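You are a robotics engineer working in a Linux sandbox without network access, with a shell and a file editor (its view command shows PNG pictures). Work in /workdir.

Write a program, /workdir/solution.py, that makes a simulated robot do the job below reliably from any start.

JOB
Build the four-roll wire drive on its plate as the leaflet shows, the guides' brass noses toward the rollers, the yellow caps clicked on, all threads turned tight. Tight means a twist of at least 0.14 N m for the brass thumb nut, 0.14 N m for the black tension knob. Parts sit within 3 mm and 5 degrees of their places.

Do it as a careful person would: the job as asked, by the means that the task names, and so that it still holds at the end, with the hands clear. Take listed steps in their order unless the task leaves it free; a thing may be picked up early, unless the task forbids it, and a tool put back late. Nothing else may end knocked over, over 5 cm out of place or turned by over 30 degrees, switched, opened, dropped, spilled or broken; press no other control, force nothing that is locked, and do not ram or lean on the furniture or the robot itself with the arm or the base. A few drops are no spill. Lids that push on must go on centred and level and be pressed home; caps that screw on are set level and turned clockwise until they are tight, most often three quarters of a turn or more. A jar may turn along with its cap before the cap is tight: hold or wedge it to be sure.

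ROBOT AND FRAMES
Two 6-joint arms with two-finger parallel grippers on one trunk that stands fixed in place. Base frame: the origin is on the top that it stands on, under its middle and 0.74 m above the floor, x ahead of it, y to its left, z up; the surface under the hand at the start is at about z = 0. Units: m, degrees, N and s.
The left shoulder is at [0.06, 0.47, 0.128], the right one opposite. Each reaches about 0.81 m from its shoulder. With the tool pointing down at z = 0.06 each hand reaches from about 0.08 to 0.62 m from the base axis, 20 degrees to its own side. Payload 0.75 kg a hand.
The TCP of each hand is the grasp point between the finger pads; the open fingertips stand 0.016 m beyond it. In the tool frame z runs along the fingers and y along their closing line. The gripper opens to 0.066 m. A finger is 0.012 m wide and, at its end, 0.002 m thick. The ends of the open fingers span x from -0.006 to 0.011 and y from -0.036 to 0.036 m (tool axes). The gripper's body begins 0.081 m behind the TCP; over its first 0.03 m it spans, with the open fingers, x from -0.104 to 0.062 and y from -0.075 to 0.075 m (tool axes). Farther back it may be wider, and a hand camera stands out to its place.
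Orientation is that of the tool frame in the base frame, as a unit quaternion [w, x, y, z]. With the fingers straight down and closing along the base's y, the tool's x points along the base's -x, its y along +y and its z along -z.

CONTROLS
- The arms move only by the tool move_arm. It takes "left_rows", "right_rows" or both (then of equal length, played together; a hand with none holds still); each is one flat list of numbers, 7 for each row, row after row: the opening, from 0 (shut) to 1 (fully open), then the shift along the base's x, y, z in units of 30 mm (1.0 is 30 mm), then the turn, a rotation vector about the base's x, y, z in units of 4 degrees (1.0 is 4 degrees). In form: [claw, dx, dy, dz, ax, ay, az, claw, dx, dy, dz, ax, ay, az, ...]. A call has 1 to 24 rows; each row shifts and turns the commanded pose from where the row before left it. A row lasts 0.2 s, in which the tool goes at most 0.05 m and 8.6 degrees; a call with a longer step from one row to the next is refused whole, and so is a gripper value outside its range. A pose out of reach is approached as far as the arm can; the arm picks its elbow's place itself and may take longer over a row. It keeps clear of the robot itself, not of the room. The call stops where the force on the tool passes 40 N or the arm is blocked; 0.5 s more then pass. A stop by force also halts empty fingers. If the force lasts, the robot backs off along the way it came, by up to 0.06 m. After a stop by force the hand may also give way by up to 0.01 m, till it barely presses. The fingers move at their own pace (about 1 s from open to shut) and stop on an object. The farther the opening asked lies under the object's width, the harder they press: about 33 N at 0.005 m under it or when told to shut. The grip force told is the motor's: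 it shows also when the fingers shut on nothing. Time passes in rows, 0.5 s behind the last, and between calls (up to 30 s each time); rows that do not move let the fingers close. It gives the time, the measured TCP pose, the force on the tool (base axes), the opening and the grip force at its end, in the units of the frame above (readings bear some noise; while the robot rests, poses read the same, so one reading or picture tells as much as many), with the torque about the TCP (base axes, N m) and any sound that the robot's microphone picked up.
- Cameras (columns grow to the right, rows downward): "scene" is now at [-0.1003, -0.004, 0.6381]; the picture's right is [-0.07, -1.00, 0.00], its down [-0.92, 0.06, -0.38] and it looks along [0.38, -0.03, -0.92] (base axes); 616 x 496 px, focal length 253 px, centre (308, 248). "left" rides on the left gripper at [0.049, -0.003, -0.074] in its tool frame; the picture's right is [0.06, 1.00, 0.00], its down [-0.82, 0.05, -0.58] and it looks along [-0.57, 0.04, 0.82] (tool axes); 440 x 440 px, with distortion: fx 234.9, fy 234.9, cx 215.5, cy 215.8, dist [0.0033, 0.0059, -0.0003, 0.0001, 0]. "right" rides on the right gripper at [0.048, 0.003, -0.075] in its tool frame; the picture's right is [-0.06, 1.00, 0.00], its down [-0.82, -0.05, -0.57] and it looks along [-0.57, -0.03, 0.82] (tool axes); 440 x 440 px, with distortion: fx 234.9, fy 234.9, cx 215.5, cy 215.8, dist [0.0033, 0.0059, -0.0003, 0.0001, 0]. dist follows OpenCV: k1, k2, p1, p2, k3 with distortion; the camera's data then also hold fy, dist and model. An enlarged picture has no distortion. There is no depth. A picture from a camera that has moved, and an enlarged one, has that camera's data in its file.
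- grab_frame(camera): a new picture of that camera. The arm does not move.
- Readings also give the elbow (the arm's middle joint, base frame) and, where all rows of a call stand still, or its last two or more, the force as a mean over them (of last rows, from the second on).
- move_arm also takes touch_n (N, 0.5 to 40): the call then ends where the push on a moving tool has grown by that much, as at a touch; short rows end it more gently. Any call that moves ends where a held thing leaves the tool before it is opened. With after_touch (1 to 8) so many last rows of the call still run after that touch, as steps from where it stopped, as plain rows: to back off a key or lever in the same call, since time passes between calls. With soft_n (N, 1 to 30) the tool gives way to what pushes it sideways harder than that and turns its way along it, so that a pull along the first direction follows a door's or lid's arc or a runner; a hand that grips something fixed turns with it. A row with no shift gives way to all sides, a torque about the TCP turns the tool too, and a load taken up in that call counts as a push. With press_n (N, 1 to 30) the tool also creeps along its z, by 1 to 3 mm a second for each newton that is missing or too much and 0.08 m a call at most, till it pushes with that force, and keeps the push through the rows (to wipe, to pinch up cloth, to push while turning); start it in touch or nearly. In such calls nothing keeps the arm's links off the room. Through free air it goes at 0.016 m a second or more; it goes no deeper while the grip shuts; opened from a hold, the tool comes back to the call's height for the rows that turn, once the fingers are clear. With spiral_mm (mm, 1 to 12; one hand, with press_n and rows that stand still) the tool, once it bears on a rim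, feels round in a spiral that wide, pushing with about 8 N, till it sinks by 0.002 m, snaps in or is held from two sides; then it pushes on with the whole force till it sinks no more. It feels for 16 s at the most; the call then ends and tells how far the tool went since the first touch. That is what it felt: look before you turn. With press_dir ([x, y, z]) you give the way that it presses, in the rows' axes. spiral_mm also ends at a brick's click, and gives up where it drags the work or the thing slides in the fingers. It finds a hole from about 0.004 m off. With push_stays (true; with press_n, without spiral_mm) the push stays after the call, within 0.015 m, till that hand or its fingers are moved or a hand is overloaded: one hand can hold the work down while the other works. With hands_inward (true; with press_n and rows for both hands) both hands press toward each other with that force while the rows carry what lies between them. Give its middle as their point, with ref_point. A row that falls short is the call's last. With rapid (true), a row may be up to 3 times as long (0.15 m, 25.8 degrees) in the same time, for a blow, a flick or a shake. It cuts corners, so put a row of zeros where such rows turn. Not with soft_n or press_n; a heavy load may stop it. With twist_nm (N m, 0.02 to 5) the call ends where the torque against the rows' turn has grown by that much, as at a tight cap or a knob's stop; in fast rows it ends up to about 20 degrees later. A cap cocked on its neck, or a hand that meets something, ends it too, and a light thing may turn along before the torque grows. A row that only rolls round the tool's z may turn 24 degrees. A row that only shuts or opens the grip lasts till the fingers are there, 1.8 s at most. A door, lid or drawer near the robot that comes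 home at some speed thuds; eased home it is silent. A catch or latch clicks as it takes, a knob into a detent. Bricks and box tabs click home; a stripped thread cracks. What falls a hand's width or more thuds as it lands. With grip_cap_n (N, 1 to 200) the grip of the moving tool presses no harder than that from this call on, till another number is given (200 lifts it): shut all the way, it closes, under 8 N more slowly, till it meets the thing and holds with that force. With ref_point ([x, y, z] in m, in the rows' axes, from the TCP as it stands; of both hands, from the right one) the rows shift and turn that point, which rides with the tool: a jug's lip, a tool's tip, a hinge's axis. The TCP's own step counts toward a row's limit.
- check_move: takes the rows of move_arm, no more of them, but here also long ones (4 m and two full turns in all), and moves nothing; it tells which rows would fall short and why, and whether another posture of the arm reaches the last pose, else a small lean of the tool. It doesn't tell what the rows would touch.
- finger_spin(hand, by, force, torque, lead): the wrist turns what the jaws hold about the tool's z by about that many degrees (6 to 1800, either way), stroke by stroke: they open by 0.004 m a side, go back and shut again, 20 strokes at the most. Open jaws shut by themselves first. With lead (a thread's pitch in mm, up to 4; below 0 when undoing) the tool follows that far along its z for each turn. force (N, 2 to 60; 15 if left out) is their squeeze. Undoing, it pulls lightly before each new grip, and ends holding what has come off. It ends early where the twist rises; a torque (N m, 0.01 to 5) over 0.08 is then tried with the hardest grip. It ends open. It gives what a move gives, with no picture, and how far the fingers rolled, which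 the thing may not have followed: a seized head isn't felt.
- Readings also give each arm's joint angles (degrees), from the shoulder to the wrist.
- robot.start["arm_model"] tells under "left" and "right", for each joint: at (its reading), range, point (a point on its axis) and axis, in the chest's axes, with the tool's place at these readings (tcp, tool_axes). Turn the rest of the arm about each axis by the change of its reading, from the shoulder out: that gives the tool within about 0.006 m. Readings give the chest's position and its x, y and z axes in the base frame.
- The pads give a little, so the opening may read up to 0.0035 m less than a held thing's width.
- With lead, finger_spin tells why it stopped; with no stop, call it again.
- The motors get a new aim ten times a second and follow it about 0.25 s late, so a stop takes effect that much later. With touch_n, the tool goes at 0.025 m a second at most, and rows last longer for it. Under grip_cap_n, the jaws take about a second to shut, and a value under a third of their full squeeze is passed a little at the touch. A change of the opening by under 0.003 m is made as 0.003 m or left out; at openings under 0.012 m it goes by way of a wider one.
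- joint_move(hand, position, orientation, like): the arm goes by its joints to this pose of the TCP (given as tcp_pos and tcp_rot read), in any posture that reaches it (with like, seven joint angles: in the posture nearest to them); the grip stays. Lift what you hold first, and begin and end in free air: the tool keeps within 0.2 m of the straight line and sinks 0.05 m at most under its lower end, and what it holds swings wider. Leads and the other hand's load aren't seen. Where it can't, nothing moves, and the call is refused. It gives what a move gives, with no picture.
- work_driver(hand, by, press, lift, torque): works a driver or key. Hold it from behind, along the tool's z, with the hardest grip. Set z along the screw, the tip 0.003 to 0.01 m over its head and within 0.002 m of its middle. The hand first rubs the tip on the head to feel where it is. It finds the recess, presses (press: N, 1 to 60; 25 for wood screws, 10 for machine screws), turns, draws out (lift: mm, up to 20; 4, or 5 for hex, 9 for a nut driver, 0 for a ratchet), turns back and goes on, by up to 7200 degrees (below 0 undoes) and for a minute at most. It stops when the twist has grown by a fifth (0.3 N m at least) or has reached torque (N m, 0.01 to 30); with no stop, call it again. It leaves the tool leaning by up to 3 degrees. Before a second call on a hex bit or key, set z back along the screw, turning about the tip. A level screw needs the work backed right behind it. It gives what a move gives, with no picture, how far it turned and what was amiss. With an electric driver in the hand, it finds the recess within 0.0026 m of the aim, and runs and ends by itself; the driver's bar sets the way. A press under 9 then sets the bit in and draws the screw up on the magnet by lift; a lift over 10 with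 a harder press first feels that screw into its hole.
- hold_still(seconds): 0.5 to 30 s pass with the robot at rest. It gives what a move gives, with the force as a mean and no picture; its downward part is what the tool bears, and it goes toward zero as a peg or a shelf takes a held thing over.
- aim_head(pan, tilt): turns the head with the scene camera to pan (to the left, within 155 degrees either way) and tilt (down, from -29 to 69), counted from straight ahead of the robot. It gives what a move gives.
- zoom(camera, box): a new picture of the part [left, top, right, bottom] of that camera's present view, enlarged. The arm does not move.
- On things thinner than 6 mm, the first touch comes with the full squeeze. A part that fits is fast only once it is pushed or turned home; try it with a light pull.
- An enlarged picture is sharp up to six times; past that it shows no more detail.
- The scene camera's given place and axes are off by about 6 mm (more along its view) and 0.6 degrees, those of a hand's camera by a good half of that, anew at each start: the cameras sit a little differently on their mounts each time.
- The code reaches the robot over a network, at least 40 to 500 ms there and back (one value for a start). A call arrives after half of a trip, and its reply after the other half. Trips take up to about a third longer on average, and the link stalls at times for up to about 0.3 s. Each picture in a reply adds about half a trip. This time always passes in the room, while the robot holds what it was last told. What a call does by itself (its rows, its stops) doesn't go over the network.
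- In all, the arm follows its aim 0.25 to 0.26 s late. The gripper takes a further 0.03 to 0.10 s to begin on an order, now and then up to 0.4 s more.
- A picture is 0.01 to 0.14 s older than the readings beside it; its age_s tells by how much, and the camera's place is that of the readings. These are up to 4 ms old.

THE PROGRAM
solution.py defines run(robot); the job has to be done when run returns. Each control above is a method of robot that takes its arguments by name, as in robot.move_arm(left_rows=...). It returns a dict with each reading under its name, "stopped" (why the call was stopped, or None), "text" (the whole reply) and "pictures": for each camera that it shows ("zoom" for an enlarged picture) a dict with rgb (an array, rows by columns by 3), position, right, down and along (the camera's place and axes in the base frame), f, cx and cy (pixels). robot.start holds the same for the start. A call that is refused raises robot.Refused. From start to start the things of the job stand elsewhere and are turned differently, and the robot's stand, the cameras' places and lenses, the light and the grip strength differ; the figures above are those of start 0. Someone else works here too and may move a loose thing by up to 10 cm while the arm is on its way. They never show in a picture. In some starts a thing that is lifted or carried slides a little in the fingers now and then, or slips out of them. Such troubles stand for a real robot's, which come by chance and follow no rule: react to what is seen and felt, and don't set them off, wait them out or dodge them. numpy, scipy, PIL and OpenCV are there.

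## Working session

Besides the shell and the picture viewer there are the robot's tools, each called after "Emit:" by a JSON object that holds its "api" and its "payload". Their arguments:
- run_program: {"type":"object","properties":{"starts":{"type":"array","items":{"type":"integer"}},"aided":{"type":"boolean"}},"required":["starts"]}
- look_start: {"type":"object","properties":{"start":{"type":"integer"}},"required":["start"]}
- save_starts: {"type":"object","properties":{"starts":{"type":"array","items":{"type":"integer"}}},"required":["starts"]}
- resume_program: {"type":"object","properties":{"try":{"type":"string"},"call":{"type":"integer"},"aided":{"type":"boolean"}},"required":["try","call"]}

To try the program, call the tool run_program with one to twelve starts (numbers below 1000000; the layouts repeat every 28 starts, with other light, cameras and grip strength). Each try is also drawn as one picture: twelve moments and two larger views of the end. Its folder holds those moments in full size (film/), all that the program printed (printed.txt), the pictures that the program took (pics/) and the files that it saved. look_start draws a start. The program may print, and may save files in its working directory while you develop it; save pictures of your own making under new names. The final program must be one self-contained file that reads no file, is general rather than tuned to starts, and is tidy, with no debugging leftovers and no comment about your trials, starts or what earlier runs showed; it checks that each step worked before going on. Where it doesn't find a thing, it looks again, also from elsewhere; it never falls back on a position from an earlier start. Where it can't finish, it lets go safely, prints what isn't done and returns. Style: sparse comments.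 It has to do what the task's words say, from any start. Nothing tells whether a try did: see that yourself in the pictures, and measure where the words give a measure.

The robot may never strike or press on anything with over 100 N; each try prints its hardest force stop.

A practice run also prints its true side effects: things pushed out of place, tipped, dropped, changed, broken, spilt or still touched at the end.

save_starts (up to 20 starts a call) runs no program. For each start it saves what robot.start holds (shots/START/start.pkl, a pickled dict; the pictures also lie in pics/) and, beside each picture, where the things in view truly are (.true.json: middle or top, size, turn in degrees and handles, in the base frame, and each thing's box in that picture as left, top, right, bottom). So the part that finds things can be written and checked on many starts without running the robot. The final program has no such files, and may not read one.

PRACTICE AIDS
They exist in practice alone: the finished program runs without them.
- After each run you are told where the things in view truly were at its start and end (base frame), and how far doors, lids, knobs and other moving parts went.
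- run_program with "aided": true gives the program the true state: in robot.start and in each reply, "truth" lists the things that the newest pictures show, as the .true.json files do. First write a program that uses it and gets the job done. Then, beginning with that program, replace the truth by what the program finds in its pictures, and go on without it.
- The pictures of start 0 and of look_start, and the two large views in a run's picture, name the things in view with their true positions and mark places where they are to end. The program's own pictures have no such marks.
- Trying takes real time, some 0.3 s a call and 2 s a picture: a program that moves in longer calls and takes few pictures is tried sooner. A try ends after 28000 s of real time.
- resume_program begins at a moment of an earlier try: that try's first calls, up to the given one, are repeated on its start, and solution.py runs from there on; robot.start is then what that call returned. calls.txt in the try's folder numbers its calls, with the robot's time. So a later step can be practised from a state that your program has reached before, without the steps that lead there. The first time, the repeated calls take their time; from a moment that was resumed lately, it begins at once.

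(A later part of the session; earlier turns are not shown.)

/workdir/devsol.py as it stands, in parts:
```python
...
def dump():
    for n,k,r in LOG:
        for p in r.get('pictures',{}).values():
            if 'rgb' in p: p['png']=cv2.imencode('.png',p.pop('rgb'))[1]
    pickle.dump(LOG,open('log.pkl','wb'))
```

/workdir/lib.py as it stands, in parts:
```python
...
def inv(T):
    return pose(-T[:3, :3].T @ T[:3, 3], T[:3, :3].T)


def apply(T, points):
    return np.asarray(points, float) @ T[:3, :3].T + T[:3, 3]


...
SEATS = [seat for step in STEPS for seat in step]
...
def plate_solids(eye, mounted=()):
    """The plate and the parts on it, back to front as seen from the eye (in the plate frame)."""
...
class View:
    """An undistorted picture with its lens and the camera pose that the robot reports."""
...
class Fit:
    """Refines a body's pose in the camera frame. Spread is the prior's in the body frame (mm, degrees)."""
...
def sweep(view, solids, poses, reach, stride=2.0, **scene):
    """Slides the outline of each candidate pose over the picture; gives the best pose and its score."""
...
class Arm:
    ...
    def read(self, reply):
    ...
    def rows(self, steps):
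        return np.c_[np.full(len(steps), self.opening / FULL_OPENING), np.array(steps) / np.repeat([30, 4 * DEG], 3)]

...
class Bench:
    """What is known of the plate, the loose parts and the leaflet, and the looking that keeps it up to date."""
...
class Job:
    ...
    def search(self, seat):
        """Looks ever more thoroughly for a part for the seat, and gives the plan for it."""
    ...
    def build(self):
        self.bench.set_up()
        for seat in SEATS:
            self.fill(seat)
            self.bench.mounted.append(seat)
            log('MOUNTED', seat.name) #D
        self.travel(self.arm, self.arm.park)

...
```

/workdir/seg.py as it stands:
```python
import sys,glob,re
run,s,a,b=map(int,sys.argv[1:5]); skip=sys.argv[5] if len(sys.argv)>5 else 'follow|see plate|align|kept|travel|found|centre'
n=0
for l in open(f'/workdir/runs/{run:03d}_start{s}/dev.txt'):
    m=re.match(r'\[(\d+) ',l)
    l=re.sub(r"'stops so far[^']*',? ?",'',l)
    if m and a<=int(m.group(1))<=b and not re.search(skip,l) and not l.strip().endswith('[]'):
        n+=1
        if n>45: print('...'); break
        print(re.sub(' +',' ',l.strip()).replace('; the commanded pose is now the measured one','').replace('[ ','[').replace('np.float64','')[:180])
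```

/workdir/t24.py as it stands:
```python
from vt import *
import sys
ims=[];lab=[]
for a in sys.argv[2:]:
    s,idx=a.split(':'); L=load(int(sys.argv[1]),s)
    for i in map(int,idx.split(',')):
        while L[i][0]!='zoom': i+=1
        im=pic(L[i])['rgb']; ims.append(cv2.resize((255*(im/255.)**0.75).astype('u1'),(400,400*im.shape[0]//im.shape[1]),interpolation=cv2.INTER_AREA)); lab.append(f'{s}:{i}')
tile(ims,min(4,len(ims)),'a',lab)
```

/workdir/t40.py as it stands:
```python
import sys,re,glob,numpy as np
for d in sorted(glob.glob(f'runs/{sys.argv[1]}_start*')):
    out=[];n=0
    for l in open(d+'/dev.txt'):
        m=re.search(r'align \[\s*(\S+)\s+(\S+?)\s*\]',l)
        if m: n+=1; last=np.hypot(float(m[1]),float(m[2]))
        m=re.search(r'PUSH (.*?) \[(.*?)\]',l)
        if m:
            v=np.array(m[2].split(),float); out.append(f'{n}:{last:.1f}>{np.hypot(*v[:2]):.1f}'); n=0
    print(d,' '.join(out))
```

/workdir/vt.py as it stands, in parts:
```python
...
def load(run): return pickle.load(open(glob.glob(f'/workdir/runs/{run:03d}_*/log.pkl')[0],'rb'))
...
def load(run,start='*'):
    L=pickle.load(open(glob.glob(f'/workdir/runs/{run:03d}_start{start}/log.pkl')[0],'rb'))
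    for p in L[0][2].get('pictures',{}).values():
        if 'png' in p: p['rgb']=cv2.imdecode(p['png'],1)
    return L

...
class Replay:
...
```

View /workdir/runs/030_start20/film.png

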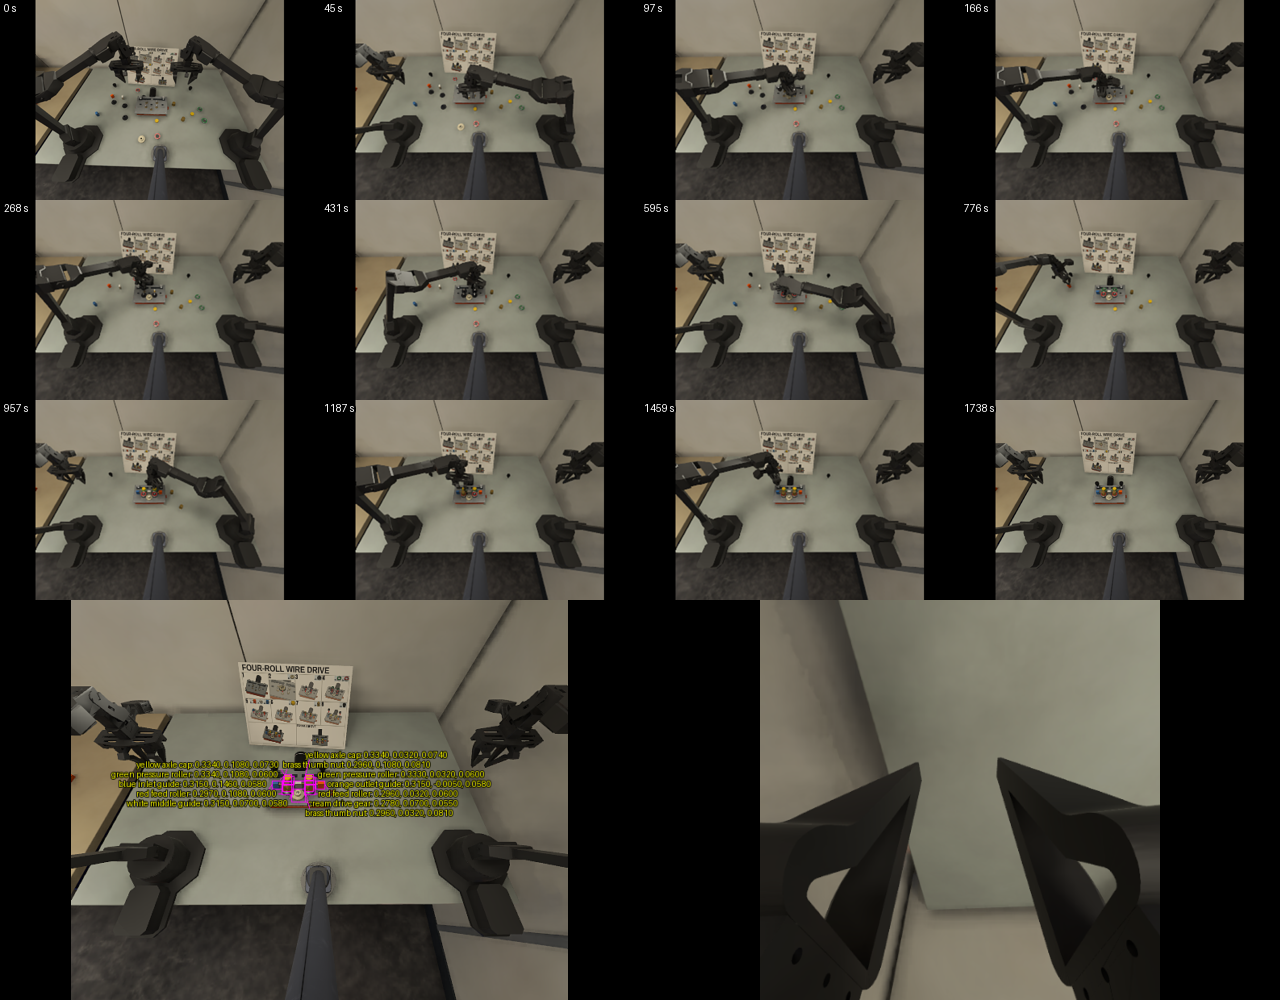

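```bash
cd /workdir && python seg.py 30 21 192 218 'follow|travel|found' | cut -c1-200; echo ------; python seg.py 30 21 270 296 'follow|travel|found' | cut -c1-200; echo ------; python seg.py 30 22 250 276 'follow|travel|found' | cut -c1-200
```

```text
[193 0] hold kept 0.75 1.0
[193 0] hold 1 1.0 310 [-0.33 0.1 -0.83 0.15 0.08 -0.32] width 34.9
[194 0] see plate 1.0 54 [2.37 -1.3 -0.48 -0.03 -0.63 0.08]
[194 0] align [-2.06 1.39] 9.05 0.0
[196 0] see plate 0.98 47 [1.92 -1.3 -0.14 -0.06 -0.62 -0.1 ]
[196 0] align [0.59 -1.29] 3.71 0.0
[198 0] see plate 0.94 49 [2.44 -1.08 -0.54 -0.16 -0.72 -0.22]
[198 0] align [0.47 2.34] 2.01 0.0
[200 0] see plate 0.98 52 [2.3 -1.31 -0.42 -0.2 -0.66 -0.22]
[200 0] align [-0.35 0.36] -3.11 0.0
[201 280] PUSH red feed roller (front left) [0.33 0.35 23.72 0.07 0.39 -0.14] [1.5 5.8 5.8]
[203 284] WIGGLE 2 [-0.12 0.39 23.83 0.14 0.5 0.03] [-1.7 -4.1 -1.3]
[205 288] WIGGLE 4 [-0.82 -0.35 23.95 -0.04 0.97 -0.14] [-1.8 -6.8 -1.8]
[206 0] hold kept 1.0 1.0
[207 0] see plate 1.0 57 [2.3 -1.19 -0.61 -0.17 -0.7 -0.19]
[207 0] ENTERED 24 [-0.96 -0.36 24.31 -0.09 0.94 -0.18] [-1.8 -6.8 -1.8]
[207 0] TROUBLE red feed roller (front left) the red feed roller (front left) did not go onto its peg
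[211 0] hold kept 1.0 1.0
[212 0] see plate 0.94 50 [2.17 -1.42 -0.27 0.01 -0.58 0.07]
[212 0] align [0.11 0.37] 6.06 -0.0
[213 296] PUSH red feed roller (front left) [0.65 -0.04 23.74 -0.06 -0.12 0.05] [-0.7 -1.7 -1.2]
[215 300] WIGGLE 2 [1.61 -1.62 19.34 -0.28 -0.05 0.1 ] [0.9 1.4 -1. ]
[216 0] hold kept 1.0 1.0
[217 0] see plate 0.97 58 [2.57 -1.45 -0.42 -0.19 -0.68 -0.19]
[217 0] ENTERED 24 [2.08 -1.88 19.23 -0.3 -0.07 -0.01] [0.9 1.4 -1. ]
------
[270 364] centre [-1.47 -0.09 -1.93]
[272 367] gripped 35.2 33.2
[274 0] hold kept 0.0 None
[274 0] hold 1 1.0 256 [0.12 0.13 -1.29 -0.35 -0.81 0.36] width 35.2
[276 0] hold kept 0.17 1.0
[276 0] hold 1 1.0 253 [-0.18 0.13 -1.46 -0.38 -0.68 -0.51] width 35.2
[277 0] see plate 0.99 116 [1.79 -2.42 -0.35 -0.32 -0.54 -0.16]
[277 0] align [4.16 -2.4 ] 6.95 -0.0
[279 0] see plate 0.74 90 [2.48 -1.82 -1.22 -0.51 -0.89 -0.34]
[279 0] align [1.43 3.55] -0.03 0.0
[281 0] see plate 0.98 122 [1.79 -2.5 -0.26 -0.31 -0.5 -0.16]
[281 0] align [0.18 -0.13] -0.5 -0.0
[282 381] PUSH green pressure roller (rear left) [0.5 -0.9 20.36 -0.87 0.12 -0.12] [-2.1 -7.4 -1.8]
[283 0] hold kept 1.0 1.0
[284 0] see plate 0.63 74 [2.13 -0.79 -0.7 -0.22 -0.72 -0.05]
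[284 0] ENTERED 24 [1.69 -3.09 21.25 -1.08 -0.4 -0.37] [-2.1 -7.4 -1.8]
[284 0] TROUBLE green pressure roller (rear left) the green pressure roller (rear left) did not go onto its peg
[288 0] hold kept 1.0 1.0
[289 0] see plate 1.0 122 [1.85 -2.62 -0.49 -0.34 -0.53 -0.19]
[289 0] align [3.69 -2.91] 9.78 -0.0
[291 0] see plate 0.85 103 [2.16 -2.17 -1.06 -0.44 -0.75 -0.26]
[291 0] align [0.74 2.05] 2.78 0.0
[293 0] see plate 0.86 104 [2.19 -2.05 -0.86 -0.49 -0.64 -0.32]
[293 0] align [0.97 0.57] -3.46 -0.0
[295 0] see plate 0.85 106 [2.14 -2.1 -0.92 -0.46 -0.72 -0.28]
[295 0] align [0.99 1.52] 9.72 -0.0
------
[250 0] hold kept 0.96 1.0
[251 0] see plate 0.97 108 [-0.55 0.38 -0.11 0.02 0.05 0.07]
[251 0] align [1.5 2.28] 7.57 0.0
[253 0] see plate 0.98 130 [-0.48 0.59 -0.02 0.07 0.15 0.11]
[253 0] align [-0.35 -0.96] 7.91 0.0
[255 0] see plate 0.98 130 [-0.49 0.61 0.02 0.08 0.14 0.1 ]
[255 0] align [-0.72 -0.56] 8.19 0.0
[257 0] see plate 0.97 117 [-0.41 0.46 -0.23 0.05 0.09 0.1 ]
[257 0] align [0.14 -0.67] 4.64 0.0
[259 0] see plate 0.97 113 [-0.67 0.36 0.07 0.05 0.12 0.11]
[259 0] align [0.29 -0.45] 5.01 0.0
[260 466] PUSH red feed roller (front right) [1.03 1.85 24.38 0.58 -0.41 -0.11] [0.5 0.5 5.2]
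[262 471] WIGGLE 2 [1.04 2.21 23.78 0.79 -0.43 -0.15] [1.5 2.2 3.3]
[263 0] hold kept 0.29 1.0
[263 0] hold 1 0.96 365 [-0.23 0.24 0.68 -1.29 0.86 -0.24] width 35.6
[264 0] see plate 0.95 102 [-0.68 0.72 -0.31 0.02 0. 0.09]
[264 0] ENTERED 24 [1.2 2.19 24.35 0.16 0.55 -0.21] [1.5 2.2 3.3]
[264 0] TROUBLE red feed roller (front right) the red feed roller (front right) did not go onto its peg
[268 0] hold kept 0.96 0.96
[269 0] see plate 0.98 128 [-0.63 0.54 -0.05 0.08 0.15 0.1 ]
[269 0] align [-1.79 -0.35] 7.1 0.0
[271 0] see plate 0.98 123 [-0.57 0.41 -0.11 0.07 0.15 0.14]
[271 0] align [-0.28 0.35] 7.15 0.0
[272 485] PUSH red feed roller (front right) [-0.79 -0.14 16.99 -0.45 0.6 -0.28] [-0.3 -0.8 -1.8]
[273 0] hold kept 0.97 0.96
[274 0] see plate 0.96 100 [-0.46 0.61 -0.34 -0.02 -0.03 0.06]
[274 0] ENTERED 24 [-0.57 -0.42 17.52 -0.39 0.68 -0.23] [-0.3 -0.8 -1.8]
```

```bash
cd /workdir && python t40.py 030 | cut -c1-200 | head -40; grep -h -i 'hardest\|force' runs/030_start2*/printed.txt | head; ls runs/030_start22
```

```text
runs/030_start14 5:0.3>0.5 3:0.5>0.5 5:0.4>0.4 5:0.4>0.3 6:0.2>0.1 5:0.4>0.3 8:0.4>0.7 6:0.5>0.4 2:0.5>0.6 4:0.4>0.9 2:0.3>0.7 8:1.0>1.1 6:0.3>0.5 2:0.3>0.5 2:0.1>0.4 5:0.0>0.1 3:0.3>0.9 7:0.5>0.9
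runs/030_start20 3:0.2>0.3 3:0.4>0.6 7:0.4>0.3 7:0.3>0.1 4:0.5>0.3 4:0.5>0.1 3:0.3>0.2 6:0.1>0.3 3:0.3>0.4 2:0.2>1.2 4:0.3>0.2 2:0.2>1.5 4:0.2>0.4 3:0.3>0.9 6:0.1>0.3 8:0.2>0.6 4:0.6>1.3 4:0.3>1.3
runs/030_start21 6:0.4>0.4 5:0.6>0.3 5:0.4>0.3 6:0.2>0.2 4:0.6>0.5 4:0.5>0.5 1:0.4>0.7 8:0.6>0.7 3:0.2>1.0 8:0.6>0.3 4:0.3>0.5 6:0.4>1.0 9:0.7>0.3 6:0.6>0.6 5:0.2>0.5 4:0.3>0.5 4:0.5>0.4 3:0.1>0.4 5:0
runs/030_start22 4:0.3>0.5 7:0.5>1.2 8:0.4>0.1 8:0.5>1.1 6:0.4>0.6 5:0.4>0.5 5:0.5>2.1 2:0.4>0.8 2:0.4>0.6 4:0.3>0.7 3:0.4>0.8 10:1.0>0.9 2:0.5>0.6 7:0.6>0.5 4:0.2>0.5 2:0.4>0.2 3:0.4>0.3 2:0.4>1.6 2:
runs/030_start23 4:0.2>0.6 5:0.4>0.2 4:0.4>0.1 7:0.3>0.2 4:0.3>0.7 2:0.1>0.6 4:0.5>0.6 3:0.4>1.5 2:0.2>0.7 3:0.2>0.7 5:0.2>0.3 5:0.5>0.5 3:0.3>1.8 2:0.4>1.1 4:0.2>0.7 2:0.1>0.3 5:0.3>1.1 2:0.3>1.3
calls.txt
dev.txt
film
film.png
log.pkl
pics
printed.txt
solution.py
```

```bash
cd /workdir && cat src/c_fit.py && python t24.py 30 21:196,279,281,284
```

```text
# ---------------------------------------------------------------- fitting shapes to pictures

class View:
    """An undistorted picture with its lens and the camera pose that the robot reports."""

    def __init__(self, picture):
        self.rgb = np.asarray(picture["rgb"])
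        self.smooth = cv2.GaussianBlur(self.rgb.astype(np.float32), (0, 0), 0.7)
        self.size = np.array(self.rgb.shape[1::-1])
        self.f = picture["f"]
        self.centre = np.array([picture["cx"], picture["cy"]]) - 0.5
        axes = np.array([picture[k] for k in ("right", "down", "along")], float).T
        self.reported = pose(np.array(picture["position"]) * 1000, Rotation.from_matrix(axes).as_matrix())

    def project(self, points):
        return points[..., :2] / np.maximum(points[..., 2:], 5.0) * self.f + self.centre

    def contains(self, pixels, margin=0):
        return np.all((pixels >= margin) & (pixels <= self.size - 1 - margin), axis=-1)

    def sample(self, pixels):
        grid = pixels.reshape(len(pixels), -1, 2).astype(np.float32)
        found = cv2.remap(self.smooth, grid, None, cv2.INTER_LINEAR, borderMode=cv2.BORDER_REPLICATE)
        return found.reshape(*pixels.shape[:-1], 3)


def contrast_table():
    """For each pair of materials, the colour direction that rises from the first to the second."""
    table = np.zeros((len(MATERIALS), len(MATERIALS), 3))
    for i, (inner, inner_spread) in enumerate(MATERIALS.values()):
        for j, (outer, outer_spread) in enumerate(MATERIALS.values()):
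            if inner is None or outer is None:
                continue
            change = np.subtract(outer, inner)
            spread = np.outer(inner, inner) * inner_spread ** 2 + np.outer(outer, outer) * outer_spread ** 2
            way = np.linalg.solve(spread + 150 * np.eye(3), change)
            if way @ change > 1.5:
                table[i, j] = way / np.linalg.norm(way)
    return table


CONTRAST = contrast_table()
MATERIAL_INDEX = {name: i for i, name in enumerate(MATERIALS)}


def paint(view, bodies):
    """Paints convex solids back to front; gives the picture of their numbers and their hulls."""
    numbers = np.zeros(view.rgb.shape[:2], np.int16)
    hulls = []
    for solids, T in bodies:
        for corners, _ in solids:
            points = apply(T, corners)
            pixels = view.project(points)
            order = cv2.convexHull(pixels.astype(np.float32), returnPoints=False)[:, 0]
            hulls.append((corners[order], pixels[order], points[order, 2]))
            if points[:, 2].max() > 5:
                cv2.fillConvexPoly(numbers, np.round(pixels[order] * 8).astype(np.int32), len(hulls), shift=3)
    return numbers, hulls


class Outline:
    """Points along the visible, contrasting silhouettes of a body at pose T in the camera frame."""

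    def __init__(self, view, solids, T, behind=(), before=(), spacing=3.0, gap=2.0):
        bodies = [*behind, (solids, T), *before]
        numbers, hulls = paint(view, bodies)
        material = np.array([MATERIAL_INDEX["table"]] + [MATERIAL_INDEX[m] for body, _ in bodies for _, m in body])
        first = sum(len(body) for body, _ in behind)
        points, normals, owner = [np.zeros((0, 3))], [np.zeros((0, 2))], [np.zeros(0, int)]
        for k in range(first, first + len(solids)):
            corners, pixels, depth = hulls[k]
            sides = np.roll(pixels, -1, 0) - pixels
            length = np.hypot(*sides.T) + 1e-9
            usable = length * (np.minimum(depth, np.roll(depth, -1)) > 5)
            ends = np.cumsum(usable)
            along = np.arange(spacing / 2, ends[-1], spacing)
            i = np.searchsorted(ends, along)
            j = (i + 1) % len(pixels)
            share = 1 - (ends[i] - along) / length[i]
            share = share * depth[i] / (share * depth[i] + (1 - share) * depth[j])
            points.append(corners[i] + (corners[j] - corners[i]) * share[:, None])
            normals.append(sides[i][:, ::-1] * [1, -1] / length[i, None])
            owner.append(np.full(len(i), k + 1))
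        points, normals, owner = map(np.concatenate, (points, normals, owner))
        pixels = view.project(apply(T, points))
        seen = view.contains(pixels, 2 * gap + 1)
        points, normals, owner, pixels = points[seen], normals[seen], owner[seen], pixels[seen]
        inner, outer, beyond = (numbers[tuple(np.round(pixels + normals * d).astype(int).T[::-1])]
                                for d in (-gap, 0.6 * gap, 1.6 * gap))
        way = CONTRAST[material[owner], material[outer]]
        keep = (material[inner] == material[owner]) & (outer < owner) & (material[beyond] == material[outer])
        any_colour = np.isin([material[owner], material[outer]], [MATERIAL_INDEX["face"], MATERIAL_INDEX["side"]]).any(0)
        usable = (material[owner] != material[outer]) & (np.maximum(material[owner], material[outer]) < MATERIAL_INDEX["mixed"])
        keep &= way.any(1) | any_colour & usable
        self.view = view
        self.points, self.normals, self.pixels, self.way = points[keep], normals[keep], pixels[keep], way[keep]

    def __len__(self):
        return len(self.points)

    def rise(self, change):
        """Changes of colour (points by candidates by 3) as measured along the contrast expected at each point."""
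        return np.where(self.way.any(1)[:, None], np.einsum("nkc,nc->nk", change, self.way), np.linalg.norm(change, axis=2))

    def scores(self, pixels, reach):
        """How well each candidate set of pixels (points by candidates by 2) lies on edges."""
        across = self.normals[:, None] * reach
        return np.tanh(self.rise(self.view.sample(pixels + across) - self.view.sample(pixels - across)) / 40).mean(0)

    def edges(self, reach):
        """Offset along each normal to the most likely edge, and its steepness."""
        steps = np.arange(-reach - 1.5, reach + 1.6, 0.5)
        profile = self.view.sample(self.pixels[:, None] + steps[:, None] * self.normals[:, None])
        slope = self.rise(profile[:, 4:] - profile[:, :-4]) / 2
        low, mid, high = slope[:, :-2], slope[:, 1:-1], slope[:, 2:]
        steps = steps[3:-3]
        merit = mid * (mid >= low) * (mid >= high) * np.exp(-0.5 * (steps / reach) ** 2)
        best = np.arange(len(mid)), merit.argmax(1)
        bend = np.minimum(low[best] - 2 * mid[best] + high[best], -1e-6)
        offset = steps[best[1]] + np.clip(0.25 * (low[best] - high[best]) / bend, -0.25, 0.25)
        return offset, mid[best] * (merit[best] > 0)

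    def jacobian(self, T):
        """Pixels of motion along each normal for a small step of the body in its own frame."""
        p = apply(T, self.points)
        pull = np.c_[self.normals, -(self.normals * p[:, :2]).sum(1) / p[:, 2]] * self.view.f / p[:, 2:] @ T[:3, :3]
        return np.c_[pull, np.cross(self.points, pull)]


class Fit:
    """Refines a body's pose in the camera frame. Spread is the prior's in the body frame (mm, degrees)."""

    def __init__(self, view, solids, T, spread, reaches, **scene):
        prior, belief = T, np.diag(1 / (spread * UNITS) ** 2)
        self.T, self.support, self.count, self.information = T, 0.0, 0, belief
        for reach in reaches:
            line = Outline(view, solids, T, **scene)
            if len(line) < 12:
                self.support, self.count = 0.0, 0
                return
            offset, steepness = line.edges(reach)
            found = line.pixels + line.normals * offset[:, None]
            trust = np.clip((steepness - 1.0) / 8, 0, 1)
            for scale in (reach, reach / 2, reach / 3, reach / 4):
                miss = ((found - view.project(apply(T, line.points))) * line.normals).sum(1)
                weight = trust / (1 + (miss / scale) ** 2) ** 2
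                J = line.jacobian(T)
                self.information = J.T @ (J * weight[:, None]) + belief
                T = T @ nudge(np.linalg.solve(self.information, J.T @ (weight * miss) - belief @ step_of(inv(prior) @ T)))
            on_edge = (np.abs(miss) < 1.0) & (steepness > 2.0)
            self.T, self.support, self.count = T, on_edge.mean(), int(on_edge.sum())
            self.line, self.good = line, on_edge #D


def sweep(view, solids, poses, reach, stride=2.0, **scene):
    """Slides the outline of each candidate pose over the picture; gives the best pose and its score."""
    offsets = np.arange(-reach, reach + 0.1, stride)
    shifts = np.stack(np.meshgrid(offsets, offsets), -1).reshape(-1, 2)
    best, best_score = poses[0], -1.0
    for T in poses:
        line = Outline(view, solids, T, spacing=5.0, **scene)
        if len(line) < 8:
            continue
        scores = line.scores(line.pixels[:, None] + shifts, stride)
        if scores.max() > best_score:
            middle = apply(T, line.points).mean(0)
            moved = middle + np.r_[shifts[scores.argmax()] * middle[2] / view.f, 0]
            best, best_score = pose(moved - middle) @ T, scores.max()
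    return best, best_score
```

View /workdir/v/a.png

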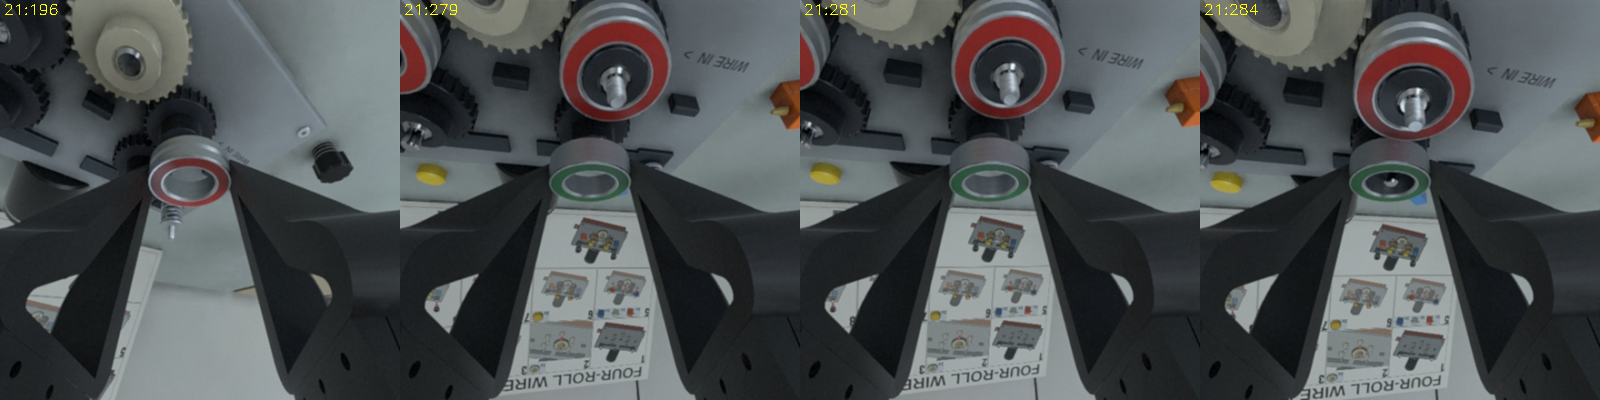

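```bash
cd /workdir && cat vt.py exp/dev.py; cat > t51.py <<'P'
import re,glob,numpy as np
for d in sorted(glob.glob('runs/027_*')+glob.glob('runs/030_*')):
    v=np.array([[float(x) for x in m] for m in re.findall(r'see plate ([\d.]+) (\d+)',open(d+'/dev.txt').read())])
    print(d,len(v),'sup<.65',(v[:,0]<=.65).sum(),'sup<.85',(v[:,0]<.85).sum(),'count<60',(v[:,1]<=60).sum(),'count<35',(v[:,1]<=35).sum())
P
python t51.py
```

```text
from lib import *
import pickle,glob
from PIL import Image
np.set_printoptions(suppress=True,precision=2,linewidth=220)
def load(run): return pickle.load(open(glob.glob(f'/workdir/runs/{run:03d}_*/log.pkl')[0],'rb'))
def pic(e): return list(e[2]['pictures'].values())[0]
def tile(ims,cols,out,labels=None):
    w=max(i.shape[1] for i in ims); h=max(i.shape[0] for i in ims)
    rows=(len(ims)+cols-1)//cols
    o=np.zeros((h*rows,w*cols,3),np.uint8)
    for k,i in enumerate(ims):
        i=np.ascontiguousarray(i).copy()
        if labels is not None: cv2.putText(i,str(labels[k]),(3,14),0,0.5,(255,255,0),1)
        o[(k//cols)*h:(k//cols)*h+i.shape[0],(k%cols)*w:(k%cols)*w+i.shape[1]]=i
    Image.fromarray(o).save('/workdir/v/'+out+'.png')
def draw(view,fits,s=1,gam=0.7):
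    im=cv2.resize((255*(view.rgb/255.)**gam).astype('u1'),None,fx=s,fy=s)
    for f in fits:
        if not hasattr(f,'line'): continue
        px=(view.project(apply(f.T,f.line.points))+0.5)*s-0.5
        for p,g in zip(np.round(px).astype(int),f.good):
            if 0<=p[1]<im.shape[0] and 0<=p[0]<im.shape[1]: im[p[1],p[0]]=(0,255,0) if g else (255,0,255)
    return im
def readT(r,h):
    q=r[h+'_tcp_rot']; return pose(np.array(r[h+'_tcp_pos'])*1e3,Rotation.from_quat([*q[1:],q[0]]).as_matrix())
def pic(e):
    p=dict(list(e[2]['pictures'].values())[0])
    if 'png' in p: p['rgb']=cv2.imdecode(p['png'],1)
    return p

def load(run,start='*'):
    L=pickle.load(open(glob.glob(f'/workdir/runs/{run:03d}_start{start}/log.pkl')[0],'rb'))
    for p in L[0][2].get('pictures',{}).values():
        if 'png' in p: p['rgb']=cv2.imdecode(p['png'],1)
    return L

import lib
lib.log=lambda *a:None
class Replay:
    class Refused(Exception): pass
    def __init__(s,L): s.L=L; s.i=0; s.start=L[0][2]
    def __getattr__(s,n):
        if n.startswith('__'): raise AttributeError(n)
        def f(**k):
            s.i+=1
            while s.L[s.i][0]!=n: s.i+=1
            e=s.L[s.i]; r=dict(e[2])
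            if n=='zoom': r['pictures']={'zoom':pic(e)}
            return r
        return f
def replay(run,start):
    """Job after set_up, cached."""
    import os
    L=load(run,start); j=Job(Replay(L)); j.bench.set_up(); return L,j
def handview(L,i,arm):
    k=i-1
    while arm.side+'_width' not in L[k][2]: k-=1
    arm.read(L[k][2]); arm.robot.i=i-1; return arm.look()
def flat(view,T,z,half=27,res=0.08,rings=(),gain=None):
    """picture laid on plane z of the part at camera pose T"""
    import copy; v=copy.copy(view); v.pose=inv(T); xs=np.arange(-half,half,res)
    im=from_above(v,v.rgb,z,xs,xs); lo,hi=np.percentile(im,[1,97 if gain is None else gain]); im=np.clip((im-lo)/(hi-lo)*255,0,255).astype('u1'); c=len(xs)//2
    for r in range(1,int(half)):
        for dx,dy in((1,0),(-1,0),(0,1),(0,-1)):
            cv2.circle(im,(int(round(c+dx*r/res)),int(round(c+dy*r/res))),2 if r%5==0 else 1,(255,0,0) if r%5==0 else (0,255,0),-1)
    return im
def commands(L,arm):
    """yields (index, joint commands of rows, q after (reading), precise q or None)"""
    aim=None
    for i,(n,k,r) in enumerate(L):
        if n=='joint_move' and k['hand']==arm.side:
            o=k['orientation']; aim=pose(np.array(k['position'])*1e3,Rotation.from_quat([*o[1:],o[0]]).as_matrix())
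        if n=='move_arm' and arm.side+'_rows' in k:
            C=[]
            for row in np.reshape(k[arm.side+'_rows'],(-1,7)):
                aim=pose(aim[:3,3]+row[1:4]*30,rot(row[4:]*4*DEG)@aim[:3,:3]); C.append(arm.inverse(aim))
            arm.read(r); q=arm.q; p=None
            if i+1<len(L) and L[i+1][0]=='zoom' and L[i+1][1]['camera']==arm.side:
                P=L[i+1][2]['pictures']['zoom']; ax=np.array([P[k] for k in ("right","down","along")],float).T
                p=arm.inverse(pose(np.array(P['position'])*1e3,Rotation.from_matrix(ax).as_matrix())@inv(arm.reported_mount))
            yield i,np.array(C),q,p

import pickle, time, traceback
np.set_printoptions(suppress=True,precision=2,linewidth=250)
LOG=[]
_LOGF=open('dev.txt','w')
def log(*a):
    print(f'[{len(LOG)-1} {LOG[-1][2].get("clock",0) if LOG else 0:.0f}]',*[round(float(x),2) if isinstance(x,(float,np.floating)) else x for x in a],file=_LOGF,flush=True)
class Proxy:
    def __init__(s,r): s._r=r; s.start=r.start; s.Refused=r.Refused; LOG.append(('start',{},r.start))
    def __getattr__(s,n):
        def f(**k):
            r=getattr(s._r,n)(**k); LOG.append((n,k,r))
            extra=[l for l in r['text'].split('\n') if not l.startswith(('clock','left_','right_','chest','head pan','left joints allow','right joints allow','stops so far')) ] if n not in('zoom','grab_frame','check_move') else []
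            if extra: log('TEXT',n,extra)
            return r
        return f
def dump():
    for n,k,r in LOG:
        for p in r.get('pictures',{}).values():
            if 'rgb' in p: p['png']=cv2.imencode('.png',p.pop('rgb'))[1]
    pickle.dump(LOG,open('log.pkl','wb'))
runs/027_start0 148 sup<.65 0 sup<.85 1 count<60 29 count<35 1
runs/027_start11 140 sup<.65 0 sup<.85 1 count<60 27 count<35 1
runs/027_start14 89 sup<.65 0 sup<.85 1 count<60 11 count<35 0
runs/027_start15 182 sup<.65 2 sup<.85 18 count<60 22 count<35 4
runs/027_start16 121 sup<.65 0 sup<.85 1 count<60 19 count<35 4
runs/027_start17 147 sup<.65 0 sup<.85 1 count<60 13 count<35 2
runs/027_start18 123 sup<.65 0 sup<.85 4 count<60 19 count<35 2
runs/027_start19 140 sup<.65 0 sup<.85 1 count<60 24 count<35 1
runs/030_start14 146 sup<.65 0 sup<.85 2 count<60 18 count<35 2
runs/030_start20 138 sup<.65 0 sup<.85 1 count<60 22 count<35 3
runs/030_start21 161 sup<.65 1 sup<.85 4 count<60 35 count<35 1
runs/030_start22 148 sup<.65 0 sup<.85 1 count<60 20 count<35 0
runs/030_start23 128 sup<.65 0 sup<.85 4 count<60 16 count<35 0
```

```bash
cd /workdir && cat > t51.py <<'P'
import re,glob,numpy as np,sys
from collections import Counter
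from lib import SEATS
C=Counter(); T=Counter(); rows=[]
for d in sorted(glob.glob('runs/027_*')+glob.glob('runs/030_*')):
    ls=[l for l in open(d+'/dev.txt') if 'follow' not in l]; k=0
    for a,b in zip(ls,ls[1:]):
        if 'MOUNTED' in a: k+=1
        m=re.search(r'see plate ([\d.]+) (\d+)',a)
        if m and k<18:
            what=re.sub(r'^\[.*?\]\s*','',b).split()[0]; T[what]+=1
            if int(m[2])<=60:
                C[what,SEATS[k].name]+=1
                if what=='align': rows.append((d[5:],SEATS[k].name,a.strip()))
print(T)
for k,v in sorted(C.items()): print(k,v)
for r in rows[::2][:60]: print(*r)
P
python t51.py | cut -c1-170
```

```text
Counter({'align': 1038, 'ENTERED': 230, 'INSPECT': 230, 'PRESSED': 167, 'calib': 104, 'over': 42})
('ENTERED', 'black tension knob (left)') 12
('ENTERED', 'black tension knob (right)') 12
('ENTERED', 'blue inlet guide (left)') 10
('ENTERED', 'brass thumb nut (front left)') 6
('ENTERED', 'orange outlet guide (right)') 4
('ENTERED', 'red feed roller (front left)') 2
('INSPECT', 'blue inlet guide (left)') 8
('INSPECT', 'brass thumb nut (front left)') 4
('INSPECT', 'orange outlet guide (right)') 4
('PRESSED', 'blue inlet guide (left)') 12
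('PRESSED', 'orange outlet guide (right)') 4
('PRESSED', 'red feed roller (front left)') 1
('align', 'black tension knob (left)') 58
('align', 'black tension knob (right)') 57
('align', 'blue inlet guide (left)') 39
('align', 'brass thumb nut (front left)') 15
('align', 'orange outlet guide (right)') 15
('align', 'red feed roller (front left)') 11
('over', 'yellow axle cap (rear left)') 1
027_start0 orange outlet guide (right) [409 0] see plate 0.93 52 [-1.66 -1.21  3.55 -0.97 -0.67 -0.03]
027_start0 orange outlet guide (right) [413 0] see plate 0.91 58 [ 0.32 -0.01 -0.09  0.32 -0.27  0.12]
027_start0 brass thumb nut (front left) [509 0] see plate 1.0 51 [ 0.15  0.08 -0.07  0.07  0.07 -0.05]
027_start0 brass thumb nut (front left) [513 0] see plate 1.0 52 [ 0.14 -0.02 -0.06  0.05  0.05 -0.1 ]
027_start0 brass thumb nut (front left) [517 0] see plate 1.0 50 [-0.1  -0.18 -0.37  0.07  0.14 -0.09]
027_start0 black tension knob (left) [663 0] see plate 0.89 39 [ 0.79 -0.41  0.12  0.01 -0.01 -0.03]
027_start0 black tension knob (left) [667 0] see plate 0.88 38 [ 0.63 -0.33 -0.03 -0.03 -0.04 -0.05]
027_start0 black tension knob (left) [671 0] see plate 0.88 35 [ 0.29 -0.4  -0.12 -0.01 -0.   -0.09]
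027_start0 black tension knob (left) [675 0] see plate 0.86 36 [ 0.48 -0.52 -0.17 -0.03 -0.   -0.1 ]
027_start0 black tension knob (right) [749 0] see plate 0.93 50 [ 0.21 -0.47 -0.58  0.1   0.02  0.24]
027_start0 black tension knob (right) [753 0] see plate 0.94 45 [ 0.04 -0.09 -0.43  0.05  0.01  0.23]
027_start0 black tension knob (right) [757 0] see plate 0.92 45 [ 0.03 -0.29 -0.49  0.08  0.01  0.18]
027_start11 blue inlet guide (left) [450 0] see plate 0.9 52 [ 0.59  0.15  0.38 -0.03 -0.1   0.17]
027_start11 blue inlet guide (left) [456 0] see plate 0.91 60 [ 0.74 -0.19 -0.01 -0.1  -0.15  0.14]
027_start11 orange outlet guide (right) [486 0] see plate 0.87 55 [ 0.17  0.05 -0.08  0.   -0.01  0.  ]
027_start11 orange outlet guide (right) [490 0] see plate 0.9 54 [ 0.27  0.04 -0.04  0.   -0.07 -0.01]
027_start11 brass thumb nut (front left) [584 0] see plate 1.0 57 [-0.17  0.1  -0.25 -0.05  0.05 -0.09]
027_start11 black tension knob (left) [726 0] see plate 0.85 33 [ 0.21  0.01 -0.05 -0.02 -0.01  0.02]
027_start11 black tension knob (left) [730 0] see plate 0.93 37 [-0.01  0.13 -0.07 -0.    0.   -0.06]
027_start11 black tension knob (left) [734 0] see plate 0.93 38 [ 0.25  0.13 -0.07 -0.02  0.02  0.08]
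027_start11 black tension knob (right) [805 0] see plate 0.89 40 [ 0.37  0.26 -0.14 -0.02  0.01  0.26]
027_start14 blue inlet guide (left) [385 0] see plate 0.97 56 [-0.39 -0.57  0.03  0.05 -0.09  0.06]
027_start14 blue inlet guide (left) [389 0] see plate 0.96 55 [-0.48 -0.23 -0.41  0.   -0.15  0.04]
027_start14 blue inlet guide (left) [393 0] see plate 0.95 52 [-0.64 -0.29  0.01  0.14 -0.13  0.08]
027_start14 blue inlet guide (left) [397 0] see plate 0.93 52 [-0.35 -0.5   0.03  0.17 -0.18  0.11]
027_start15 black tension knob (left) [736 0] see plate 0.84 38 [-0.12 -1.09  0.    0.01 -0.   -0.02]
027_start15 black tension knob (left) [740 0] see plate 0.84 36 [-0.17 -0.41  1.2   0.24 -0.14  0.01]
027_start15 black tension knob (left) [744 0] see plate 0.88 37 [ 0.01 -0.8   0.09  0.03  0.    0.04]
027_start15 black tension knob (left) [748 0] see plate 0.82 36 [-0.36 -0.8   0.64  0.14 -0.06  0.02]
027_start15 black tension knob (right) [818 0] see plate 0.84 37 [-0.79  0.17 -0.04 -0.   -0.03  0.07]
027_start15 black tension knob (right) [822 0] see plate 0.82 37 [-0.57  0.03  0.46 -0.1  -0.06  0.04]
027_start15 black tension knob (right) [826 0] see plate 0.82 37 [-0.8  -0.21  1.17 -0.23 -0.19  0.12]
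027_start15 black tension knob (right) [830 0] see plate 0.89 41 [-0.98 -0.72  2.06 -0.4  -0.27  0.14]
027_start15 black tension knob (right) [834 0] see plate 0.84 38 [-0.91 -0.12  0.99 -0.21 -0.14  0.13]
027_start16 blue inlet guide (left) [321 0] see plate 0.9 55 [ 0.37 -0.16  0.01  0.03 -0.37  0.1 ]
027_start16 brass thumb nut (front left) [445 0] see plate 1.0 58 [-0.55 -0.49  0.24 -0.01 -0.11 -0.05]
027_start16 black tension knob (left) [586 0] see plate 0.85 34 [ 0.63 -0.29 -0.01  0.   -0.01 -0.08]
027_start16 black tension knob (left) [590 0] see plate 0.88 36 [ 0.82 -0.28  0.25  0.02 -0.03 -0.04]
027_start16 black tension knob (left) [594 0] see plate 0.88 37 [ 0.67 -0.09  0.21  0.04 -0.   -0.06]
027_start16 black tension knob (left) [598 0] see plate 0.88 36 [ 0.97 -0.23 -0.04  0.    0.01 -0.05]
027_start16 black tension knob (right) [670 0] see plate 0.93 41 [-0.27 -0.86  2.26 -0.46 -0.29  0.23]
027_start17 black tension knob (left) [673 0] see plate 0.91 40 [ 0.59 -0.32 -0.34 -0.02  0.03 -0.09]
027_start17 black tension knob (right) [746 0] see plate 0.87 41 [-0.37 -0.87 -0.29  0.02  0.02  0.14]
027_start17 black tension knob (right) [750 0] see plate 0.88 37 [-0.02 -0.35 -0.18  0.02 -0.    0.11]
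027_start18 blue inlet guide (left) [348 0] see plate 0.97 56 [ 0.06  0.15 -0.04  0.16 -0.03  0.17]
027_start18 brass thumb nut (front left) [471 0] see plate 1.0 59 [ 0.24  0.12  0.49 -0.01 -0.08  0.02]
027_start18 black tension knob (left) [620 0] see plate 0.86 37 [ 0.01  0.18  0.23 -0.01 -0.03  0.16]
027_start18 black tension knob (right) [695 0] see plate 0.88 38 [-0.69  0.13 -0.28  0.04 -0.03  0.07]
027_start18 black tension knob (right) [699 0] see plate 0.86 36 [-0.69  0.02 -0.04  0.01 -0.05  0.09]
027_start18 black tension knob (right) [703 0] see plate 0.86 36 [-0.92 -0.04 -0.08 -0.01 -0.03  0.12]
027_start18 black tension knob (right) [707 0] see plate 0.88 35 [-0.6   0.14 -0.03 -0.02 -0.01  0.05]
027_start19 red feed roller (front left) [192 0] see plate 0.98 56 [ 1.38 -0.72 -0.62  0.11 -0.4   0.08]
027_start19 red feed roller (front left) [198 0] see plate 1.0 54 [ 1.29 -0.86 -0.17  0.33 -0.55 -0.05]
027_start19 red feed roller (front left) [202 0] see plate 1.0 58 [ 1.19 -0.88 -0.21  0.31 -0.5  -0.02]
027_start19 black tension knob (left) [648 0] see plate 0.91 43 [ 0.31  0.43 -0.35 -0.01  0.03 -0.22]
027_start19 black tension knob (left) [652 0] see plate 0.87 39 [ 0.25  0.33 -0.17  0.    0.02 -0.2 ]
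027_start19 black tension knob (right) [725 0] see plate 0.86 38 [ 0.1  -0.64 -0.23  0.03 -0.01  0.25]
027_start19 black tension knob (right) [729 0] see plate 0.86 37 [ 0.04 -0.78 -0.15  0.01 -0.02  0.2 ]
027_start19 black tension knob (right) [733 0] see plate 0.86 38 [ 0.19 -0.66 -0.46  0.05  0.03  0.17]
027_start19 black tension knob (right) [737 0] see plate 0.89 39 [ 0.02 -0.84 -0.32  0.03  0.    0.21]
```

```bash
cd /workdir && cp lib.py lib030.py && cat > t52.py <<'P'
from vt import *
import sys
from multiprocessing import Pool
def go(s):
    L=load(30,s); j=Job(Replay(L)); out=[]
    orig=Bench.see_plate
    def sp(self,view,rough=False,seats=()):
        r=orig(self,view,rough,seats)
        if not rough:
            T=inv(view.pose)@self.plate; solids=plate_solids(inv(T)[:3,3],[*self.mounted,*seats])
            out.append((s,self.robot.i,len(self.mounted),view.rgb,view.f,view.centre,view.pose,view.fingers,self.plate,solids))
        return r
    Bench.see_plate=sp
    try: j.build()
    except Exception as e: print('err',s,repr(e),j.robot.i)
    Bench.see_plate=orig
    pickle.dump(out,open(f'/tmp/plates{s}.pkl','wb')); return len(out)
print(Pool(2).map(go,[21,23,14,22]))
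P
time timeout 570 python t52.py
```

```text
[153, 120, 138, 140]
real	4m32.803s
user	7m19.181s
sys	0m9.901s
```

```bash
cd /workdir && cat > t53.py <<'P'
from vt import *
import sys
for s in (21,23,14,22):
  for s,i,k,rgb,f,c,P,fing,plate,solids in pickle.load(open(f'/tmp/plates{s}.pkl','rb')):
    v=View(dict(rgb=rgb,f=f,cx=c[0]+.5,cy=c[1]+.5,right=[1,0,0],down=[0,1,0],along=[0,0,1],position=[0,0,0])); T=inv(P)@plate
    a=Fit(v,solids,T,[3,3,3,1,1,1],(5,3,2),before=fing)
    if a.support>0.86 and not (s==21 and 276<i<300): continue
    def at(f): return (apply(inv(plate)@P@f.T,(*SEATS[k].at,SEATS[k].entry))-(*SEATS[k].at,SEATS[k].entry)).round(1)
    b=Fit(v,solids,T,[3,3,3,1,1,1],(8,5,3,2),before=fing)
    T2,_=sweep(v,solids,[T],8,1,before=fing); d=Fit(v,solids,T2,[3,3,3,1,1,1],(5,3,2),before=fing)
    e=Fit(v,solids,T,[3,3,3,1,1,1],(6,5,4,3,2),before=fing)
    print(s,i,k,*[f'| {x.support:.2f} {x.count} {at(x)}' for x in (a,b,d,e)])
P
python t53.py
```

```text
21 277 7 | 0.99 116 [ 1.7 -2.3 -0.4] | 0.99 116 [ 1.7 -2.3 -0.4] | 0.99 116 [ 1.7 -2.3 -0.4] | 0.99 116 [ 1.7 -2.3 -0.4]
21 279 7 | 0.74 90 [ 2.3 -1.7 -1.3] | 0.98 118 [ 1.7 -2.6 -0.4] | 0.98 118 [ 1.7 -2.6 -0.4] | 0.99 120 [ 1.7 -2.6 -0.4]
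21 281 7 | 0.98 122 [ 1.7 -2.4 -0.3] | 0.98 122 [ 1.7 -2.4 -0.3] | 0.98 122 [ 1.7 -2.4 -0.3] | 0.98 122 [ 1.7 -2.4 -0.3]
21 284 7 | 0.63 74 [ 1.9 -0.7 -0.6] | 0.97 116 [ 1.6 -2.6 -0.3] | 0.97 116 [ 1.6 -2.6 -0.3] | 0.97 116 [ 1.6 -2.6 -0.3]
21 289 7 | 1.00 122 [ 1.8 -2.5 -0.5] | 1.00 122 [ 1.8 -2.5 -0.5] | 1.00 122 [ 1.8 -2.5 -0.5] | 1.00 122 [ 1.8 -2.5 -0.5]
21 291 7 | 0.85 103 [ 2.  -2.1 -1.1] | 0.98 121 [ 1.6 -2.6 -0.5] | 0.98 121 [ 1.6 -2.6 -0.6] | 0.98 121 [ 1.6 -2.6 -0.5]
21 293 7 | 0.86 104 [ 2.1 -2.  -1. ] | 0.99 123 [ 1.8 -2.4 -0.5] | 0.99 123 [ 1.8 -2.5 -0.6] | 0.99 123 [ 1.8 -2.4 -0.5]
21 295 7 | 0.85 106 [ 2. -2. -1.] | 0.98 122 [ 1.7 -2.5 -0.5] | 0.98 122 [ 1.7 -2.5 -0.5] | 0.98 122 [ 1.7 -2.5 -0.5]
21 297 7 | 0.85 105 [ 2.1 -1.9 -0.8] | 0.99 125 [ 1.7 -2.5 -0.2] | 0.99 126 [ 1.7 -2.5 -0.2] | 0.99 126 [ 1.7 -2.5 -0.2]
21 299 7 | 0.85 106 [ 2.3 -1.8 -1.2] | 0.98 122 [ 1.8 -2.5 -0.5] | 0.98 123 [ 1.8 -2.5 -0.5] | 0.98 123 [ 1.8 -2.5 -0.5]
21 306 7 | 0.79 90 [ 2.3 -1.6 -1.3] | 0.97 114 [ 1.6 -2.5 -0.5] | 0.97 114 [ 1.6 -2.5 -0.5] | 0.97 114 [ 1.6 -2.5 -0.5]
21 311 7 | 0.79 79 [ 2.4 -1.6 -1.1] | 0.96 99 [ 1.6 -2.6 -0.4] | 0.96 99 [ 1.6 -2.6 -0.4] | 0.96 99 [ 1.6 -2.6 -0.4]
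23 623 16 | 0.82 36 [ 0.5 -0.6  0.5] | 0.85 34 [ 0.6 -0.7 -0.3] | 0.82 36 [ 0.4 -0.6  0.7] | 0.82 36 [ 0.4 -0.6  0.8]
23 630 16 | 0.83 38 [-0.  -0.4  2.5] | 0.84 38 [ 0.1 -0.5  1.4] | 0.91 43 [-0.1 -0.3  3.4] | 0.93 43 [-0.2 -0.3  3.5]
23 701 17 | 0.84 37 [-1.3 -0.6  0.7] | 0.84 36 [-1.3 -0.6  0.6] | 0.82 36 [-1.3 -0.6  0.6] | 0.84 37 [-1.3 -0.6  0.7]
14 684 16 | 0.84 36 [-0.5  0.5  0.1] | 0.84 37 [-0.9  0.7  2.6] | 0.85 35 [-0.4  0.5 -0.5] | 0.84 37 [-0.9  0.7  2.6]
14 760 17 | 0.86 36 [-0.2  0.2 -0.2] | 0.86 36 [-0.2  0.2 -0.3] | 0.86 36 [-0.2  0.2 -0.2] | 0.86 36 [-0.2  0.2 -0.3]
14 762 17 | 0.86 36 [-0.2  0.1 -0.3] | 0.86 37 [-0.3  0.1 -0.2] | 0.86 36 [-0.2  0.1 -0.3] | 0.86 37 [-0.2  0.1 -0.2]
14 764 17 | 0.86 36 [-0.2  0.1 -0.2] | 0.86 37 [-0.2  0.1 -0.1] | 0.86 36 [-0.2  0.1 -0.2] | 0.86 37 [-0.2  0.1 -0.1]
14 766 17 | 0.86 36 [-0.2  0.1 -0.2] | 0.86 36 [-0.2  0.1 -0.2] | 0.86 36 [-0.2  0.1 -0.2] | 0.88 37 [-0.2  0.1 -0.1]
14 768 17 | 0.85 35 [-0.3  0.2 -0.3] | 0.85 35 [-0.3  0.2 -0.2] | 0.85 35 [-0.3  0.2 -0.3] | 0.85 35 [-0.3  0.2 -0.2]
22 383 10 | 0.86 55 [ 0.2 -0.3  0.2] | 0.90 61 [-2.4  2.9  4.9] | 0.86 56 [ 0.2 -0.3  0.3] | 0.91 61 [-2.5  2.9  5. ]
22 393 10 | 0.85 55 [ 0.2 -0.4  0.2] | 0.96 64 [-2.3  2.7  4.7] | 0.91 63 [-2.3  2.7  4.8] | 0.96 64 [-2.3  2.7  4.7]
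22 674 16 | 0.86 36 [ 0.5 -0.4 -0.1] | 0.81 34 [ 0.4 -0.3  0.7] | 0.83 35 [ 0.5 -0.3  0.3] | 0.83 35 [ 0.5 -0.4  0. ]
```

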